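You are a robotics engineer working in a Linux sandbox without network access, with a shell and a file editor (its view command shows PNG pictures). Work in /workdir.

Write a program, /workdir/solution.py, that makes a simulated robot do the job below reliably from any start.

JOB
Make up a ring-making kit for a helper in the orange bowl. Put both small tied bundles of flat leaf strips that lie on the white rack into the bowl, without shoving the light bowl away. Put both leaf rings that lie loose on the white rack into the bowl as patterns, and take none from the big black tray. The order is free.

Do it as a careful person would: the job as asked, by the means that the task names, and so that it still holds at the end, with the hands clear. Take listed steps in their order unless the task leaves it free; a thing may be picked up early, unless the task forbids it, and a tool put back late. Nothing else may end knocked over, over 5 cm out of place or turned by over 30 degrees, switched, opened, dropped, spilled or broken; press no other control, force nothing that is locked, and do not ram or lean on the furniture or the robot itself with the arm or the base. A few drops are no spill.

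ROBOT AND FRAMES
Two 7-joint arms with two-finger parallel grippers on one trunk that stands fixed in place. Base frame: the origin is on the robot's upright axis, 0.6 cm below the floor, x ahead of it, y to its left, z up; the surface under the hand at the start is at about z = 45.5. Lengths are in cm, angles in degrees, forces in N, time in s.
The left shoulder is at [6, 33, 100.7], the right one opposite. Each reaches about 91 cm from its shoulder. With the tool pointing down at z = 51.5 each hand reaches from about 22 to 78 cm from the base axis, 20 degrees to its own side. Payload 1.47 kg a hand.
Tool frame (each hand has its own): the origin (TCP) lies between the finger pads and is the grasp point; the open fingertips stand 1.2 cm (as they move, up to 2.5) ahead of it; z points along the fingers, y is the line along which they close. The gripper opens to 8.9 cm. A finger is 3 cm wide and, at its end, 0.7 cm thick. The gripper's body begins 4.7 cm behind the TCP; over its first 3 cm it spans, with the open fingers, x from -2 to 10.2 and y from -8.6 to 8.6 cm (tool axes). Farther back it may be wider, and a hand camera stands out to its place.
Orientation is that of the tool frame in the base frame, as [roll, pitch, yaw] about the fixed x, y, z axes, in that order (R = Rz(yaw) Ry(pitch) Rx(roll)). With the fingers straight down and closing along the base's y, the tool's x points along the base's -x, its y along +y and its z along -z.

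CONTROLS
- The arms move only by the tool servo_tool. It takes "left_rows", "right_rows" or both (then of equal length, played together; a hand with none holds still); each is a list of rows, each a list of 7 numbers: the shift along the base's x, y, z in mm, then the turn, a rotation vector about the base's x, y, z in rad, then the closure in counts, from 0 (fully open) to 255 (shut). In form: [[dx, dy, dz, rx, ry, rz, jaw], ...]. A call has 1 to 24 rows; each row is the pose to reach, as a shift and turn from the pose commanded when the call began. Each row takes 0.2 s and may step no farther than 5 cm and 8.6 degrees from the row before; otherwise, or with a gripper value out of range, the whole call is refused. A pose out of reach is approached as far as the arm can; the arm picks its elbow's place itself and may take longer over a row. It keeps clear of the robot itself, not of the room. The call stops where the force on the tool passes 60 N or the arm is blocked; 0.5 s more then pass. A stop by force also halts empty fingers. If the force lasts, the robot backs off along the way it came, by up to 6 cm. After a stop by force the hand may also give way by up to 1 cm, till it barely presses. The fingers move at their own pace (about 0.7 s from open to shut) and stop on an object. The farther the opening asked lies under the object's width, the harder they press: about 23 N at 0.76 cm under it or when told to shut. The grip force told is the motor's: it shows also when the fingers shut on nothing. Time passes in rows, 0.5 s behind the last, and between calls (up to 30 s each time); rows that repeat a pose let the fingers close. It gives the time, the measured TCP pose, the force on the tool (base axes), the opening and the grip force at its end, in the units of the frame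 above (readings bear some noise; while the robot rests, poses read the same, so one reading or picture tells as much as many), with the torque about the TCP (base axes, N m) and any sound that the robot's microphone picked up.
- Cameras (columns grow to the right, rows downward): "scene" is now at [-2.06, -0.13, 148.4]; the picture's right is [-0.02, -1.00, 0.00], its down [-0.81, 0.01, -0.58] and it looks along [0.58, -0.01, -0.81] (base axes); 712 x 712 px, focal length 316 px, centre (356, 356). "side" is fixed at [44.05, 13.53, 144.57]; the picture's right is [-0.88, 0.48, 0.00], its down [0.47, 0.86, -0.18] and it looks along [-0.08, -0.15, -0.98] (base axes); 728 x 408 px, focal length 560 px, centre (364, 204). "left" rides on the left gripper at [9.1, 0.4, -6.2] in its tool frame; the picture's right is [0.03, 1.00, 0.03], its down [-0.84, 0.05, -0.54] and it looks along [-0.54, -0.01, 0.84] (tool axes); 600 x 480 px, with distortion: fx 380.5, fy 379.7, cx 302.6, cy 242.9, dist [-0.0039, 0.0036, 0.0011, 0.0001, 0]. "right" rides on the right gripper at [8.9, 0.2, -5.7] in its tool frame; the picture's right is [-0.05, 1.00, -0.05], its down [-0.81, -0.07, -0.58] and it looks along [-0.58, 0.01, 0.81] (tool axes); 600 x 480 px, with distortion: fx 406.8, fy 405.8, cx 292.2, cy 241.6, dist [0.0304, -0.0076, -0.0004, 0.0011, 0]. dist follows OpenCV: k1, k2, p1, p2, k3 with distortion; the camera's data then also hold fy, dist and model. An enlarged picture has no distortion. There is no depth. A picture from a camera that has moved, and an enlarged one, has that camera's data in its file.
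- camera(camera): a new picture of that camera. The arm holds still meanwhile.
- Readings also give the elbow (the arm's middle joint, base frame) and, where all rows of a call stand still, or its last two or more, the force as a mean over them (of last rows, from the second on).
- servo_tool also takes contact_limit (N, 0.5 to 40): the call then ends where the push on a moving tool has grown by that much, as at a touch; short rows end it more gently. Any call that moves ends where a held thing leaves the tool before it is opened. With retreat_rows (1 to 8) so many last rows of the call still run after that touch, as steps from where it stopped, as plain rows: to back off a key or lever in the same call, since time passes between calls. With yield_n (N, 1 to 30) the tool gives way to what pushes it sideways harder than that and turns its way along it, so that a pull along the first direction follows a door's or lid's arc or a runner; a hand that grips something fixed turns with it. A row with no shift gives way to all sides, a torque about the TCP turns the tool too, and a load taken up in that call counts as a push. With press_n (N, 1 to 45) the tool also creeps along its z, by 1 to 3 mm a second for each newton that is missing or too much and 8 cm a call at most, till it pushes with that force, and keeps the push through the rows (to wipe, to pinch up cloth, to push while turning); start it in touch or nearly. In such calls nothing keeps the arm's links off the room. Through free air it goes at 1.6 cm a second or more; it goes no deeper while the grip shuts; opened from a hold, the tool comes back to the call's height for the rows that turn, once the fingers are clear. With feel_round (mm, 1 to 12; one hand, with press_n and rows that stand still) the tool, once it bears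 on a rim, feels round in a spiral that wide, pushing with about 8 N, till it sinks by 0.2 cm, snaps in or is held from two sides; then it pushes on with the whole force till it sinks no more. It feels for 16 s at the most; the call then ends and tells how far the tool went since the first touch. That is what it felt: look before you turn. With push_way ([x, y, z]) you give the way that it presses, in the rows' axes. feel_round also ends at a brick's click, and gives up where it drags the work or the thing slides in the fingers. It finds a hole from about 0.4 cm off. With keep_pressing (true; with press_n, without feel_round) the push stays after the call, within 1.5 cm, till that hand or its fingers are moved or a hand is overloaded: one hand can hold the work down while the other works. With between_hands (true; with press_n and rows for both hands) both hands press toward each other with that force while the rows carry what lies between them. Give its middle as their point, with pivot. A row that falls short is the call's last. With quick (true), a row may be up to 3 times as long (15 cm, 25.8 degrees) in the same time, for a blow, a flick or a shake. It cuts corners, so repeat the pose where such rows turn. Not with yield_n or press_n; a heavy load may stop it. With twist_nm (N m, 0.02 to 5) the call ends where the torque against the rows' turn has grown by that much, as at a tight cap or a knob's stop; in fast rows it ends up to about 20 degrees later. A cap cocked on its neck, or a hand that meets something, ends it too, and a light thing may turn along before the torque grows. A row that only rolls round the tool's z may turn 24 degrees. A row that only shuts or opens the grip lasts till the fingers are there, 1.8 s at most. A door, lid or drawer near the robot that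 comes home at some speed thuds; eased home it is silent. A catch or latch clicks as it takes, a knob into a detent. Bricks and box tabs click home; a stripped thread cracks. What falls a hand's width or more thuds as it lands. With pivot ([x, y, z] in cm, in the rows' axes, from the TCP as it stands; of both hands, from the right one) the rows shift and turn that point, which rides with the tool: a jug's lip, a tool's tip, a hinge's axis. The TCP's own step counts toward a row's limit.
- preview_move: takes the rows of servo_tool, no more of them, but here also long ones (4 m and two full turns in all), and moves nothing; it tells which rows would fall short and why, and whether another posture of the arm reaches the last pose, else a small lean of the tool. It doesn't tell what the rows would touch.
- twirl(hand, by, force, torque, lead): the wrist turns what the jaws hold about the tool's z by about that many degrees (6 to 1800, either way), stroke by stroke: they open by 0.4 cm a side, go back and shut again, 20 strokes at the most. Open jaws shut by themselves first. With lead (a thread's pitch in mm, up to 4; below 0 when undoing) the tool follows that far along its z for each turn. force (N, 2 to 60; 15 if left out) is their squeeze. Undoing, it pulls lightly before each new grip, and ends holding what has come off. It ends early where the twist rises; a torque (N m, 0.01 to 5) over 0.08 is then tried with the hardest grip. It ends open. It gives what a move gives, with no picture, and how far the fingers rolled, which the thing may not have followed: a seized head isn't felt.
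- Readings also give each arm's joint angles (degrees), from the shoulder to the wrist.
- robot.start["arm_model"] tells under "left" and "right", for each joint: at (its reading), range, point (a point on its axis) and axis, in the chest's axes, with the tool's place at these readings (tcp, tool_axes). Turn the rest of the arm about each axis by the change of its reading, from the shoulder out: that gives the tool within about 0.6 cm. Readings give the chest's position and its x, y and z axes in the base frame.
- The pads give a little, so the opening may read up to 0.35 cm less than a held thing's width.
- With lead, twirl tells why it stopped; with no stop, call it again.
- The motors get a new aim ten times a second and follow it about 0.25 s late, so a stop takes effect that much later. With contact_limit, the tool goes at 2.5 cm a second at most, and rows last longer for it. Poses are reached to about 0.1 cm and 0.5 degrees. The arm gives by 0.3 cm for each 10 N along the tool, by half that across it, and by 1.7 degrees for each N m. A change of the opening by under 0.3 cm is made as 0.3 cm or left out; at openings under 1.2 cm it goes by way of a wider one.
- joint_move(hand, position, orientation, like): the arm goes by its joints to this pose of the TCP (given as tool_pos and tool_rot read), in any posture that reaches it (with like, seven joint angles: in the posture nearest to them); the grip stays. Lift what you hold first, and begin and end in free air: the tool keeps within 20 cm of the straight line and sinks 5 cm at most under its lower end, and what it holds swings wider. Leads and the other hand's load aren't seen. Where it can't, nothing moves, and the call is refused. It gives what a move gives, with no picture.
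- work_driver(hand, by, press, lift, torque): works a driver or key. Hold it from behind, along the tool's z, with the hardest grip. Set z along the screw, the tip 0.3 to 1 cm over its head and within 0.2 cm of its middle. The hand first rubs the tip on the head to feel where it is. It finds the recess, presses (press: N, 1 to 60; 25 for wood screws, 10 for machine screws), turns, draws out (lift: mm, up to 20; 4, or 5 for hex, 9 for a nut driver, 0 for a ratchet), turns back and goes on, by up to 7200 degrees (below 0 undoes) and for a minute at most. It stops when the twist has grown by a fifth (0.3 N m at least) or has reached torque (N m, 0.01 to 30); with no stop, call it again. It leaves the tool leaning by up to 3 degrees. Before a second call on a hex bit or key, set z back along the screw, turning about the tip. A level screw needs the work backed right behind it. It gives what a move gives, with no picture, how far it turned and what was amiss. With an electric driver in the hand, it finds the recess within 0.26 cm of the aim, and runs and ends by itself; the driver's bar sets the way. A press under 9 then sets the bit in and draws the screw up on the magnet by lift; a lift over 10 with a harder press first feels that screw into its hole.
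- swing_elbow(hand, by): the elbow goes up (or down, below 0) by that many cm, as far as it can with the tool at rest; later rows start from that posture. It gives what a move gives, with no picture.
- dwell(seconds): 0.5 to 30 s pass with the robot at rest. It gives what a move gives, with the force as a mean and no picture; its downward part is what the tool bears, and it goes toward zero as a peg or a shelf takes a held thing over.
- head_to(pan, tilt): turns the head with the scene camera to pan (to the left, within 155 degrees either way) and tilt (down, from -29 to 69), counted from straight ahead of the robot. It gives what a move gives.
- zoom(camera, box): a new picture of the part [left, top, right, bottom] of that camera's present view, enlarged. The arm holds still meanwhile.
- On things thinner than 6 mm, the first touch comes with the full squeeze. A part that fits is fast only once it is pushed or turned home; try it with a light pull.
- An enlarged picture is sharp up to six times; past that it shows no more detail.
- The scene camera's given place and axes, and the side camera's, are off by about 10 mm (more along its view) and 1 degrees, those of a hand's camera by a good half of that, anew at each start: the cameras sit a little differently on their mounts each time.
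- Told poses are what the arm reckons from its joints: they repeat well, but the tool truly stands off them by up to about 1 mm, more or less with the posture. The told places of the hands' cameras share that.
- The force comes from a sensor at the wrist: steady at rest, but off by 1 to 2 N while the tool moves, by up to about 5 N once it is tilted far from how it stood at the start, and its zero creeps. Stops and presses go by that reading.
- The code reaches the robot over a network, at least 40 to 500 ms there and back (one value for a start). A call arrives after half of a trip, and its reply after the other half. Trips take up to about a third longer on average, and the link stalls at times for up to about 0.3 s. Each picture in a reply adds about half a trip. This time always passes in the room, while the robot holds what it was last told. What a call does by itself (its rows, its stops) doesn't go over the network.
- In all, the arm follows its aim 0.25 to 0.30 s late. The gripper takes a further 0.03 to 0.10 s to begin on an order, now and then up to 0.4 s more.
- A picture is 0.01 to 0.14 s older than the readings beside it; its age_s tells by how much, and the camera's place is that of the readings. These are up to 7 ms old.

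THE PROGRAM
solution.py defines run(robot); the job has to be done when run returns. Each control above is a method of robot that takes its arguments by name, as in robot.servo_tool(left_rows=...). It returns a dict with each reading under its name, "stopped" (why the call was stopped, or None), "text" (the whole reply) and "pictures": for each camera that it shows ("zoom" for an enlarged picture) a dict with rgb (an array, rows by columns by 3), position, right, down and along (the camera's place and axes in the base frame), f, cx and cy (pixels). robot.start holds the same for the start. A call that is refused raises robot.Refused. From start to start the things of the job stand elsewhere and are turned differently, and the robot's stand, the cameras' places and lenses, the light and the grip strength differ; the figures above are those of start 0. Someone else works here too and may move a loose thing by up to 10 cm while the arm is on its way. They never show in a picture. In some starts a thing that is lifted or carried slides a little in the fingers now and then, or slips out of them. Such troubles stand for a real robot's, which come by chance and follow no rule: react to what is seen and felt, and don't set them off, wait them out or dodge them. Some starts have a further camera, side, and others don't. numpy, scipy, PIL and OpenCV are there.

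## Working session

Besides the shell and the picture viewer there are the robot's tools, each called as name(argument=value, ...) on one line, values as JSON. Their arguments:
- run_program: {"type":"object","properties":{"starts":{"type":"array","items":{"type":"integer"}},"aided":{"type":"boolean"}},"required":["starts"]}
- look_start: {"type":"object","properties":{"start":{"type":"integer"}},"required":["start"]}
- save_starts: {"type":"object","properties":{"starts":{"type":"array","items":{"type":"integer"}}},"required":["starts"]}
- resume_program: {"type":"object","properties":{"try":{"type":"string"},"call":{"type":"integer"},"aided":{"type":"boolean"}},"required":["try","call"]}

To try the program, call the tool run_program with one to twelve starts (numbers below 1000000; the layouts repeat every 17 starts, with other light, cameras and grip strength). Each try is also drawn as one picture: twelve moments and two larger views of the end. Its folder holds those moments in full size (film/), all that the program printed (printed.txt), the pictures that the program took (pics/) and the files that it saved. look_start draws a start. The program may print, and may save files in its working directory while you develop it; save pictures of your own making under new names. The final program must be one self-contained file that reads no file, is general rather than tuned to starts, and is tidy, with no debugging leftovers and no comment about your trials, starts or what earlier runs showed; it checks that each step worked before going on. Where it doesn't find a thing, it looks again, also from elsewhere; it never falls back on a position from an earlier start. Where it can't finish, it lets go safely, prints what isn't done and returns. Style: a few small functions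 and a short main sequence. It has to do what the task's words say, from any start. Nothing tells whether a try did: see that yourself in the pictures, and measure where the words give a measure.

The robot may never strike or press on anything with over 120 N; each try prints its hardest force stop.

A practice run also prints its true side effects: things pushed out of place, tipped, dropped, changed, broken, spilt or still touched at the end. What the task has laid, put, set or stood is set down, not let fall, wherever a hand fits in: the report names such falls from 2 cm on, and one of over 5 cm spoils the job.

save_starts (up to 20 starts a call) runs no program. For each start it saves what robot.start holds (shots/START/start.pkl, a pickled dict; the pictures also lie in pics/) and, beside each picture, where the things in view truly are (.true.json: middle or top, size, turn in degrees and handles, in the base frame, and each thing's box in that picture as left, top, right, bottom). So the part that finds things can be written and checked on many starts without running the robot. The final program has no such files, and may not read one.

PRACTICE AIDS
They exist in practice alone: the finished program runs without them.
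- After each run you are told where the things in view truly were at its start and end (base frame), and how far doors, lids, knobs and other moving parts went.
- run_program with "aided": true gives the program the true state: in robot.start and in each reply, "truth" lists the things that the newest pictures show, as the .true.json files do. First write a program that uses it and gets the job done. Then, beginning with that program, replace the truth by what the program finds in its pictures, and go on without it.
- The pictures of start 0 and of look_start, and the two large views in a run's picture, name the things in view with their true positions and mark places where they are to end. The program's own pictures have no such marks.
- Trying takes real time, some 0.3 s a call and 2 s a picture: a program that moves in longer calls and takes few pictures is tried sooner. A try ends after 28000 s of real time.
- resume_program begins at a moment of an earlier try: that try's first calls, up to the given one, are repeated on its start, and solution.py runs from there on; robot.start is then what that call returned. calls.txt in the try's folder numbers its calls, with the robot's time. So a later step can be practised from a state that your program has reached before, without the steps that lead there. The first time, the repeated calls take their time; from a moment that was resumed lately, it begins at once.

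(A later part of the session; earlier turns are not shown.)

run_program(starts=[24,25,27], aided=true)

```text
start 24: the program ran to its end; ended at 176 s after 107 calls; force stops 0; side effects: none; picture: runs/013_start24/film.png
truly, at the start (base frame, cm): fresh strip bundle middle [37.1, -0.3, 43.9], turned 22.0 degrees; orange bowl middle [34.7, 23.0, 45.6], turned -91.0 degrees; fresh strip bundle middle [35.2, 6.5, 43.9], turned 17.0 degrees; leaf ring middle [53.3, 0.8, 44.3], turned -85.0 degrees; leaf ring middle [65.4, 2.7, 44.4], turned -86.0 degrees; leaf ring middle [56.2, -23.5, 50.6], turned -3.0 degrees; leaf strip middle [59.7, 40.0, 53.3], turned -82.0 degrees; leaf ring middle [55.4, -15.2, 48.2], turned -153.0 degrees; leaf strip middle [63.4, 37.8, 54.1], turned -107.0 degrees; leaf strip middle [60.5, 27.6, 53.6], turned -116.0 degrees; leaf strip middle [63.5, 34.6, 53.8], turned -80.0 degrees; leaf strip middle [63.2, 36.1, 53.6], turned -63.0 degrees; leaf ring middle [54.8, -19.6, 48.3], turned 125.0 degrees; leaf ring middle [67.8, -16.9, 51.0], turned 88.0 degrees; leaf ring middle [47.0, -12.4, 49.7], turned 177.0 degrees; leaf ring middle [60.0, -19.9, 48.4], turned -119.0 degrees
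truly, at the end (base frame, cm): fresh strip bundle middle [31.2, 22.9, 48.3], turned 60.0 degrees; orange bowl middle [34.4, 22.9, 45.6], turned -90.0 degrees; fresh strip bundle middle [36.2, 21.3, 48.2], turned 72.0 degrees; leaf ring middle [31.9, 22.3, 44.9], turned 3.0 degrees; leaf ring middle [35.5, 20.9, 45.3], turned -162.0 degrees; leaf strip middle [57.0, 29.7, 51.0], turned -85.0 degrees; leaf strip middle [60.5, 27.6, 53.6], turned -116.0 degrees; cabbage seedling middle [43.9, 37.7, 49.3], turned -86.0 degrees; cabbage seedling middle [43.3, 40.0, 51.6], turned -86.0 degrees; leaf strip middle [57.2, 38.1, 50.9], turned -77.0 degrees; long-leaved seedling middle [38.3, 39.5, 51.6], turned -86.0 degrees; cabbage seedling middle [32.8, 39.9, 48.2], turned -86.0 degrees; leaf strip middle [59.7, 40.0, 53.3], turned -82.0 degrees; cabbage seedling middle [45.4, 40.0, 51.2], turned -86.0 degrees; big strip bundle middle [58.6, 31.3, 46.9], turned -83.0 degrees; leaf strip middle [63.9, 27.9, 53.9], turned -65.0 degrees
.0 
  #93 t158 l [  37.     0.4   46.3 -157.8   12.2    6. ] err 0.09 [   6   82   24  100 -102   11  -48] F [-0.1, 0.2, 0.6] open 3.53 23.9 
  #94 t160 l [  37.1    2.1   53.8 -157.8   12.2    6. ] err 0.08 [  1  68  26 114 -97  11 -50] F [-0.1, -0.2, -0.5] open 3.53 23.6 
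lifted #95 tcp [37.09  2.17 53.77] | ndle [37.1, 1.7, 51.4] yaw 21.0 tilt 0 z [50.1, 52.6]
plan [  31.    23.8   51.  -116.1   11.7   20.8] cost 3.25 strain 0.17 twist 96.0
preview every row is in reach
release [-3.37 -0.11 -0.1 ] [ 60.   0. -14.] toward -120.0 clear [1.13]
  #97 t164 l [  31.    23.8   55.8 -116.1   11.7   20.8] err 0.03 [ -50   68   26  134 -138    7  -17] F [0.1, -0.3, -0.1] open 3.53 23.6 
bowl now [34.23 22.93 48.47]
over bowl #98 tcp [30.97 23.83 55.83] | ndle [31.0, 22.9, 53.5] yaw 60.0 tilt 14 z [50.4, 56.7] | bowl [34.4, 22.9, 45.6] yaw -90.0 tilt 0 z [42.6, 48.6] | ndle [36.2, 21.3, 48.2] yaw 72.0 tilt 14 z [45.1, 51.3] | ring [31.8, 22.4, 44.9] yaw 3.0 tilt 0 z [43.3, 46.6] | ring [35.5, 20.9, 45.3] yaw -162.0 tilt 14 z [43.1, 47.5]
  #99 t167 l [  30.9   23.8   51.  -116.1   11.7   20.8] err 0.08 [ -51   78   24  126 -140    8  -19] F [0.1, 0.0, -0.3] open 3.53 24.0 
lowered #100 tcp [30.97 23.8  50.93] | ndle [30.9, 22.9, 48.7] yaw 60.0 tilt 15 z [45.5, 51.9] | bowl [34.4, 22.9, 45.6] yaw -90.0 tilt 0 z [42.6, 48.6] | ndle [36.2, 21.3, 48.2] yaw 72.0 tilt 14 z [45.1, 51.3] | ring [31.8, 22.4, 44.9] yaw 3.0 tilt 0 z [43.3, 46.6] | ring [35.5, 20.9, 45.3] yaw -162.0 tilt 14 z [43.1, 47.5]
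  #101 t169 l [  31.    23.8   50.9 -116.    11.6   20.8] err 0.04 [ -51   78   24  126 -140    8  -19] F [0.1, -0.1, 0.0] open 4.19 0.1 
  #102 t171 l [  30.9   25.4   54.6 -116.1   11.6   20.8] err 0.07 [ -51   69   24  132 -138    5  -19] F [-0.1, -0.1, -0.3] open 4.19 0.0 
  #103 t172 l [  30.8   29.    63.  -116.1   11.6   20.8] err 0.04 [ -48   48   19  140 -133   -9  -19] F [-0.2, -0.6, -0.2] open 4.19 0.1 
  #104 t173 l [  32.7   27.5   65.4 -125.9   11.2   15.4] err 0.09 [ -32   39   14  140 -131  -12  -17] F [0.0, -0.4, -0.2] open 8.84 0.0 
  #106 t176 l [  41.4   28.3   64.  -115.6  -12.5   30.4] err 0.08 [   6   68  -20   89 -137  -63   28] F [-0.5, -0.2, -0.2] open 8.84 0.1 
bowl now [34.3  22.94 48.47]
in bowl #107 bundle [31.06 22.9  48.01] [ 60.   0. -16.] score 0.93 err [-0.14  0.   -0.29] yaw 60.0 tilt 16
in bowl #107 bundle [36.03 21.41 47.82] [ 72.   0. -16.] score 0.92 err [-0.17  0.11 -0.38] yaw 72.0 tilt 14
Both rings and both bundles are in the bowl.

start 25: the program ran to its end; ended at 196 s after 107 calls; force stops 0; side effects: strip was pushed out of place; strip was pushed out of place; strip was pushed out of place; strip was pushed out of place; strip was pushed out of place; strip was pushed out of place; picture: runs/013_start25/film.png
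truly, at the start (base frame, cm): fresh strip bundle middle [39.3, 0.5, 41.7], turned 180.0 degrees; orange bowl middle [37.9, 21.8, 43.4], turned -75.0 degrees; fresh strip bundle middle [40.9, 8.0, 41.7], turned 9.0 degrees; leaf ring middle [55.0, 0.8, 42.0], turned -97.0 degrees; leaf ring middle [68.8, 3.4, 42.0], turned -87.0 degrees; leaf ring middle [48.2, -17.0, 48.4], turned 11.0 degrees; leaf ring middle [47.5, -23.6, 49.1], turned -155.0 degrees; leaf ring middle [52.3, -11.7, 47.1], turned 179.0 degrees; leaf ring middle [54.3, -22.3, 47.5], turned 175.0 degrees; leaf ring middle [37.4, -18.9, 49.0], turned -133.0 degrees; leaf ring middle [47.8, -12.6, 46.2], turned 72.0 degrees; leaf ring middle [46.0, -19.7, 46.2], turned -140.0 degrees; leaf ring middle [50.7, -14.4, 45.2], turned 28.0 degrees; leaf ring middle [50.4, -19.7, 45.3], turned 16.0 degrees; leaf ring middle [61.3, -21.5, 47.9], turned 0.0 degrees; leaf ring middle [46.2, -16.1, 45.0], turned 37.0 degrees
truly, at the end (base frame, cm): fresh strip bundle middle [35.1, 22.3, 45.9], turned -129.0 degrees; orange bowl middle [37.9, 21.9, 43.4], turned -75.0 degrees; fresh strip bundle middle [39.5, 19.5, 45.9], turned 65.0 degrees; leaf ring middle [35.4, 21.9, 42.7], turned -22.0 degrees; leaf ring middle [38.6, 19.8, 42.7], turned -151.0 degrees; leaf strip middle [57.5, 29.2, 48.7], turned -83.0 degrees; leaf strip middle [55.8, 38.7, 48.8], turned -80.0 degrees; leaf strip middle [63.0, 27.5, 51.5], turned -67.0 degrees; leaf strip middle [57.6, 37.6, 48.6], turned -77.0 degrees; leaf strip middle [44.9, 27.9, 40.6], turned -32.0 degrees; cabbage seedling middle [47.4, 34.4, 46.7], turned -82.0 degrees; cabbage seedling middle [46.7, 36.6, 48.8], turned -83.0 degrees; leaf strip middle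 [62.9, 34.3, 51.3], turned -82.0 degrees; big strip bundle middle [58.9, 30.9, 44.7], turned -84.0 degrees; long-leaved seedling middle [42.1, 35.9, 48.8], turned -83.0 degrees; leaf strip middle [63.0, 35.7, 51.1], turned -64.0 degrees
, 0.1, 0.2] open 4.89 0.0 
  #93 t173 l [  39.3    0.8   43.7 -180.     8.     0.2] err 0.04 [  4  88  28  94 -95  20 -80] F [0.0, 0.6, 2.5] open 3.33 28.1 
  #94 t175 l [  39.4    1.8   51.1 -180.     8.1    0.2] err 0.07 [ -1  75  31 108 -93  22 -79] F [-0.3, 0.4, -0.5] open 3.33 27.9 
lifted #95 tcp [39.33  1.8  50.99] | ndle [39.3, 1.6, 49.0] yaw -180.0 tilt 0 z [47.7, 50.2]
plan [  34.9   22.9   48.5 -127.3    7.8   14.4] cost 2.68 strain 0.07 twist 108.0
preview every row is in reach
release [-3.06  0.44  0.09] [ 51.   0. -14.] toward -119.0 clear [1.28]
  #97 t181 l [  34.9   22.9   53.  -127.3    7.8   14.4] err 0.04 [ -36   68   23  127 -114    8  -38] F [-0.9, -0.1, -0.5] open 3.21 28.3 
bowl now [37.91 21.81 46.09]
over bowl #98 tcp [34.96 22.86 53.04] | ndle [34.8, 22.2, 51.0] yaw -129.0 tilt 15 z [47.9, 54.2] | bowl [37.9, 21.8, 43.4] yaw -75.0 tilt 0 z [40.5, 46.3] | ndle [39.5, 19.5, 45.9] yaw 65.0 tilt 17 z [42.5, 49.3] | ring [35.5, 22.0, 42.7] yaw -22.0 tilt 0 z [41.2, 44.2] | ring [38.6, 19.8, 42.7] yaw -151.0 tilt 0 z [41.2, 44.2]
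  #99 t185 l [  35.    22.9   48.5 -127.3    7.8   14.4] err 0.07 [ -36   77   22  120 -119   10  -37] F [-0.3, 0.1, -0.7] open 3.21 27.9 
lowered #100 tcp [35.03 22.88 48.53] | ndle [34.8, 22.3, 46.5] yaw -129.0 tilt 15 z [43.4, 49.7] | bowl [37.9, 21.8, 43.4] yaw -75.0 tilt 0 z [40.5, 46.3] | ndle [39.5, 19.5, 45.9] yaw 65.0 tilt 17 z [42.5, 49.3] | ring [35.5, 22.0, 42.7] yaw -22.0 tilt 0 z [41.2, 44.2] | ring [38.6, 19.8, 42.7] yaw -151.0 tilt 0 z [41.2, 44.2]
  #101 t187 l [  35.    22.9   48.5 -127.3    7.8   14.4] err 0.10 [ -36   77   22  120 -119   10  -37] F [-0.3, -0.1, 0.5] open 3.99 0.4 
  #102 t189 l [  35.2   23.9   52.4 -127.3    7.8   14.4] err 0.07 [ -36   68   21  126 -114    7  -40] F [-0.3, 0.1, 0.2] open 3.99 0.2 
  #103 t191 l [  35.6   26.3   60.5 -127.3    7.8   14.4] err 0.10 [-31  46  15 144 -75  -4 -73] F [-0.6, 0.0, 0.3] open 3.99 0.2 
  #104 t192 l [  36.3   26.1   63.1 -125.3   10.8   15. ] err 0.09 [-37  43  19 146 -75  -5 -74] F [-0.4, 0.2, 0.3] open 8.85 0.1 
  #106 t195 l [  45.    27.5   61.5 -115.2  -12.2   31. ] err 0.06 [-51  66  46 115 -35  48 -96] F [-0.4, 0.1, 0.3] open 8.85 0.1 
bowl now [37.88 21.81 46.09]
in bowl #107 bundle [35.04 22.21 45.39] [ 52.   0. -15.] score 0.93 err [-0.06 -0.09 -0.51] yaw -129.0 tilt 15
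in bowl #107 bundle [39.45 19.53 45.51] [ 65.   0. -19.] score 0.93 err [-0.05  0.03 -0.39] yaw 65.0 tilt 17
Both rings and both bundles are in the bowl.

start 27: the program ran to its end; ended at 360 s after 275 calls; force stops 1, the hardest at 60 N; side effects: bench bundle was dropped, not set down; fresh strip bundle was let fall 19 cm into its place; picture: runs/013_start27/film.png
truly, at the start (base frame, cm): fresh strip bundle middle [60.8, 37.1, 45.3], turned 67.0 degrees; orange bowl middle [38.9, 35.6, 47.1], turned -2.0 degrees; fresh strip bundle middle [52.0, 35.4, 45.3], turned 74.0 degrees; leaf ring middle [61.2, 50.9, 45.8], turned 2.0 degrees; leaf ring middle [63.1, 64.3, 45.8], turned -2.0 degrees; leaf strip middle [37.8, 62.0, 55.2], turned -32.0 degrees; leaf strip middle [35.4, 58.7, 52.6], turned -1.0 degrees; leaf strip middle [37.8, 65.3, 55.5], turned 19.0 degrees; leaf strip middle [39.1, 67.4, 54.8], turned -81.0 degrees; leaf strip middle [31.0, 65.6, 55.4], turned 4.0 degrees; leaf strip middle [39.9, 69.5, 55.6], turned -41.0 degrees; leaf strip middle [36.2, 68.6, 55.3], turned -15.0 degrees; leaf strip middle [43.0, 70.1, 55.8], turned -51.0 degrees; leaf strip middle [38.5, 69.0, 55.0], turned 14.0 degrees; leaf strip middle [29.5, 65.5, 55.2], turned 21.0 degrees; leaf strip middle [26.8, 59.7, 52.4], turned 7.0 degrees
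truly, at the end (base frame, cm): fresh strip bundle middle [41.5, 34.3, 49.7], turned 95.0 degrees; orange bowl middle [38.9, 35.6, 47.1], turned -2.0 degrees; fresh strip bundle middle [68.9, 50.3, 45.8], turned 89.0 degrees; leaf ring middle [36.8, 34.2, 46.4], turned 73.0 degrees; leaf ring middle [40.6, 33.3, 46.4], turned -98.0 degrees; leaf ring middle [82.9, 64.6, 52.4], turned 172.0 degrees; leaf ring middle [78.0, 66.1, 49.8], turned 142.0 degrees; leaf ring middle [75.1, 62.8, 48.1], turned 114.0 degrees; leaf ring middle [76.3, 72.3, 50.5], turned -130.0 degrees; leaf ring middle [74.0, 51.7, 48.9], turned 177.0 degrees; leaf ring middle [75.2, 68.8, 48.3], turned 40.0 degrees; leaf ring middle [80.7, 63.4, 49.3], turned -32.0 degrees; leaf ring middle [80.0, 69.6, 49.6], turned -57.0 degrees; leaf ring middle [79.9, 52.4, 49.6], turned -69.0 degrees; leaf ring middle [75.1, 57.7, 46.0], turned -99.0 degrees; leaf ring middle [76.3, 44.3, 51.2], turned -99.0 degrees
84   25 -146] F [-0.4, 0.2, -0.3] open 8.88 0.1 
  #252 t335 l [ 52.6  63.6  73.9 -16.6   5.9  23.6] err 0.11 [ -27   32   -7  119   63   19 -109] F [-0.2, 0.5, -0.1] open 8.88 0.0 
  #254 t337 l [ 64.5  63.   75.1 -48.8  -3.8  12.7] err 0.06 [-22  55 -14  72  29  59 -95] F [-0.2, -0.1, 0.1] open 8.88 0.1 
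bowl now [38.98 35.5  50.03]
   (weak bundle [68.6 50.5 46. ] [88.  0. -4.] 0.46 )
   (weak ring [36.8 34.2 46.5] [-5.  0.  0.] 0.55 )
SITE left floor 43.97 bowl [38.98 35.5  50.03] 9.38 rim [69.2 31.7 51.8] 358.5 mount [ 0.19  0.15 -0.16  0.31  0.31 -0.1 ]
   ring [36.87 34.29 46.63] [75.  0.  0.] 0.83
   ring [40.78 33.47 46.63] [249.   0.   0.] 0.83
   bundle [41.57 34.22 49.68] [ 95.   0. -19.] 0.91
Looking again: no further bundle shows on the rack
  #256 t342 l [ 32.8  44.6  73.8 -67.3  -6.3  24.6] err 0.09 [ -26    8   -8  154   42   38 -138] F [-0.2, 0.4, 0.1] open 8.88 0.0 
  #258 t345 l [  44.1   39.4   73.6 -127.4   -6.4   27.1] err 0.08 [ -14   27   -2  122   14   57 -152] F [-0.2, 0.4, -0.1] open 8.88 0.1 
  #260 t347 l [ 51.8  40.3  74.  -93.4  -8.4  23.1] err 0.13 [ -14   32   -4  114   26   54 -128] F [-0.4, 0.0, -0.3] open 8.88 0.1 
  #262 t349 l [ 60.4  41.1  74.5 -57.1  -6.3  18.3] err 0.09 [ -8  35  -6 108  36  42 -97] F [-0.3, 0.2, -0.1] open 8.88 0.0 
  #264 t350 l [ 69.1  46.4  75.2 -52.8 -13.4  13.8] err 0.03 [-12  57  -9  67  27  68 -82] F [-0.1, 0.2, 0.1] open 8.88 0.0 
  #266 t352 l [ 63.   53.6  73.7 -90.5  -7.   25.6] err 0.09 [ -25   58   -4   66   24   75 -126] F [-0.5, 0.5, 0.2] open 8.88 0.1 
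  #268 t354 l [ 46.8  53.9  73.9 -80.3  -8.6  24.1] err 0.06 [ -27   32   -9  113   27   57 -133] F [-0.9, -0.1, 0.2] open 8.88 0.1 
  #270 t356 l [ 47.3  61.5  74.  -26.4   3.9  22.6] err 0.03 [ -30   26   -7  127   61   24 -119] F [-0.1, 0.1, -0.3] open 8.88 0.0 
  #272 t358 l [ 57.   63.8  74.7 -19.    3.3  15.7] err 0.12 [-16  38 -18 107  44  30 -86] F [-0.5, 0.4, 0.9] open 8.88 0.0 
  #274 t360 l [ 67.7  61.1  76.1 -25.4  -2.4   5.3] err 0.15 [-13  56 -22  69  28  58 -65] F [-0.3, 0.3, -0.2] open 8.88 0.2 
bowl now [39.   35.51 50.03]
   (weak ring [36.9 34.2 46.6] [-13.   0.   0.] 0.56 )
SITE left floor 43.97 bowl [39.   35.51 50.03] 9.38 rim [69.2 31.7 51.8] 358.5 mount [ 0.19  0.15 -0.16  0.31  0.31 -0.1 ]
   ring [36.89 34.3  46.63] [75.  0.  0.] 0.83
   ring [40.8  33.48 46.63] [249.   0.   0.] 0.83
   bundle [41.59 34.23 49.68] [ 95.   0. -19.] 0.91
   bundle [69.13 50.48 45.21] [89.  0.  0.] 0.63
Not in the bowl: bundle.
```

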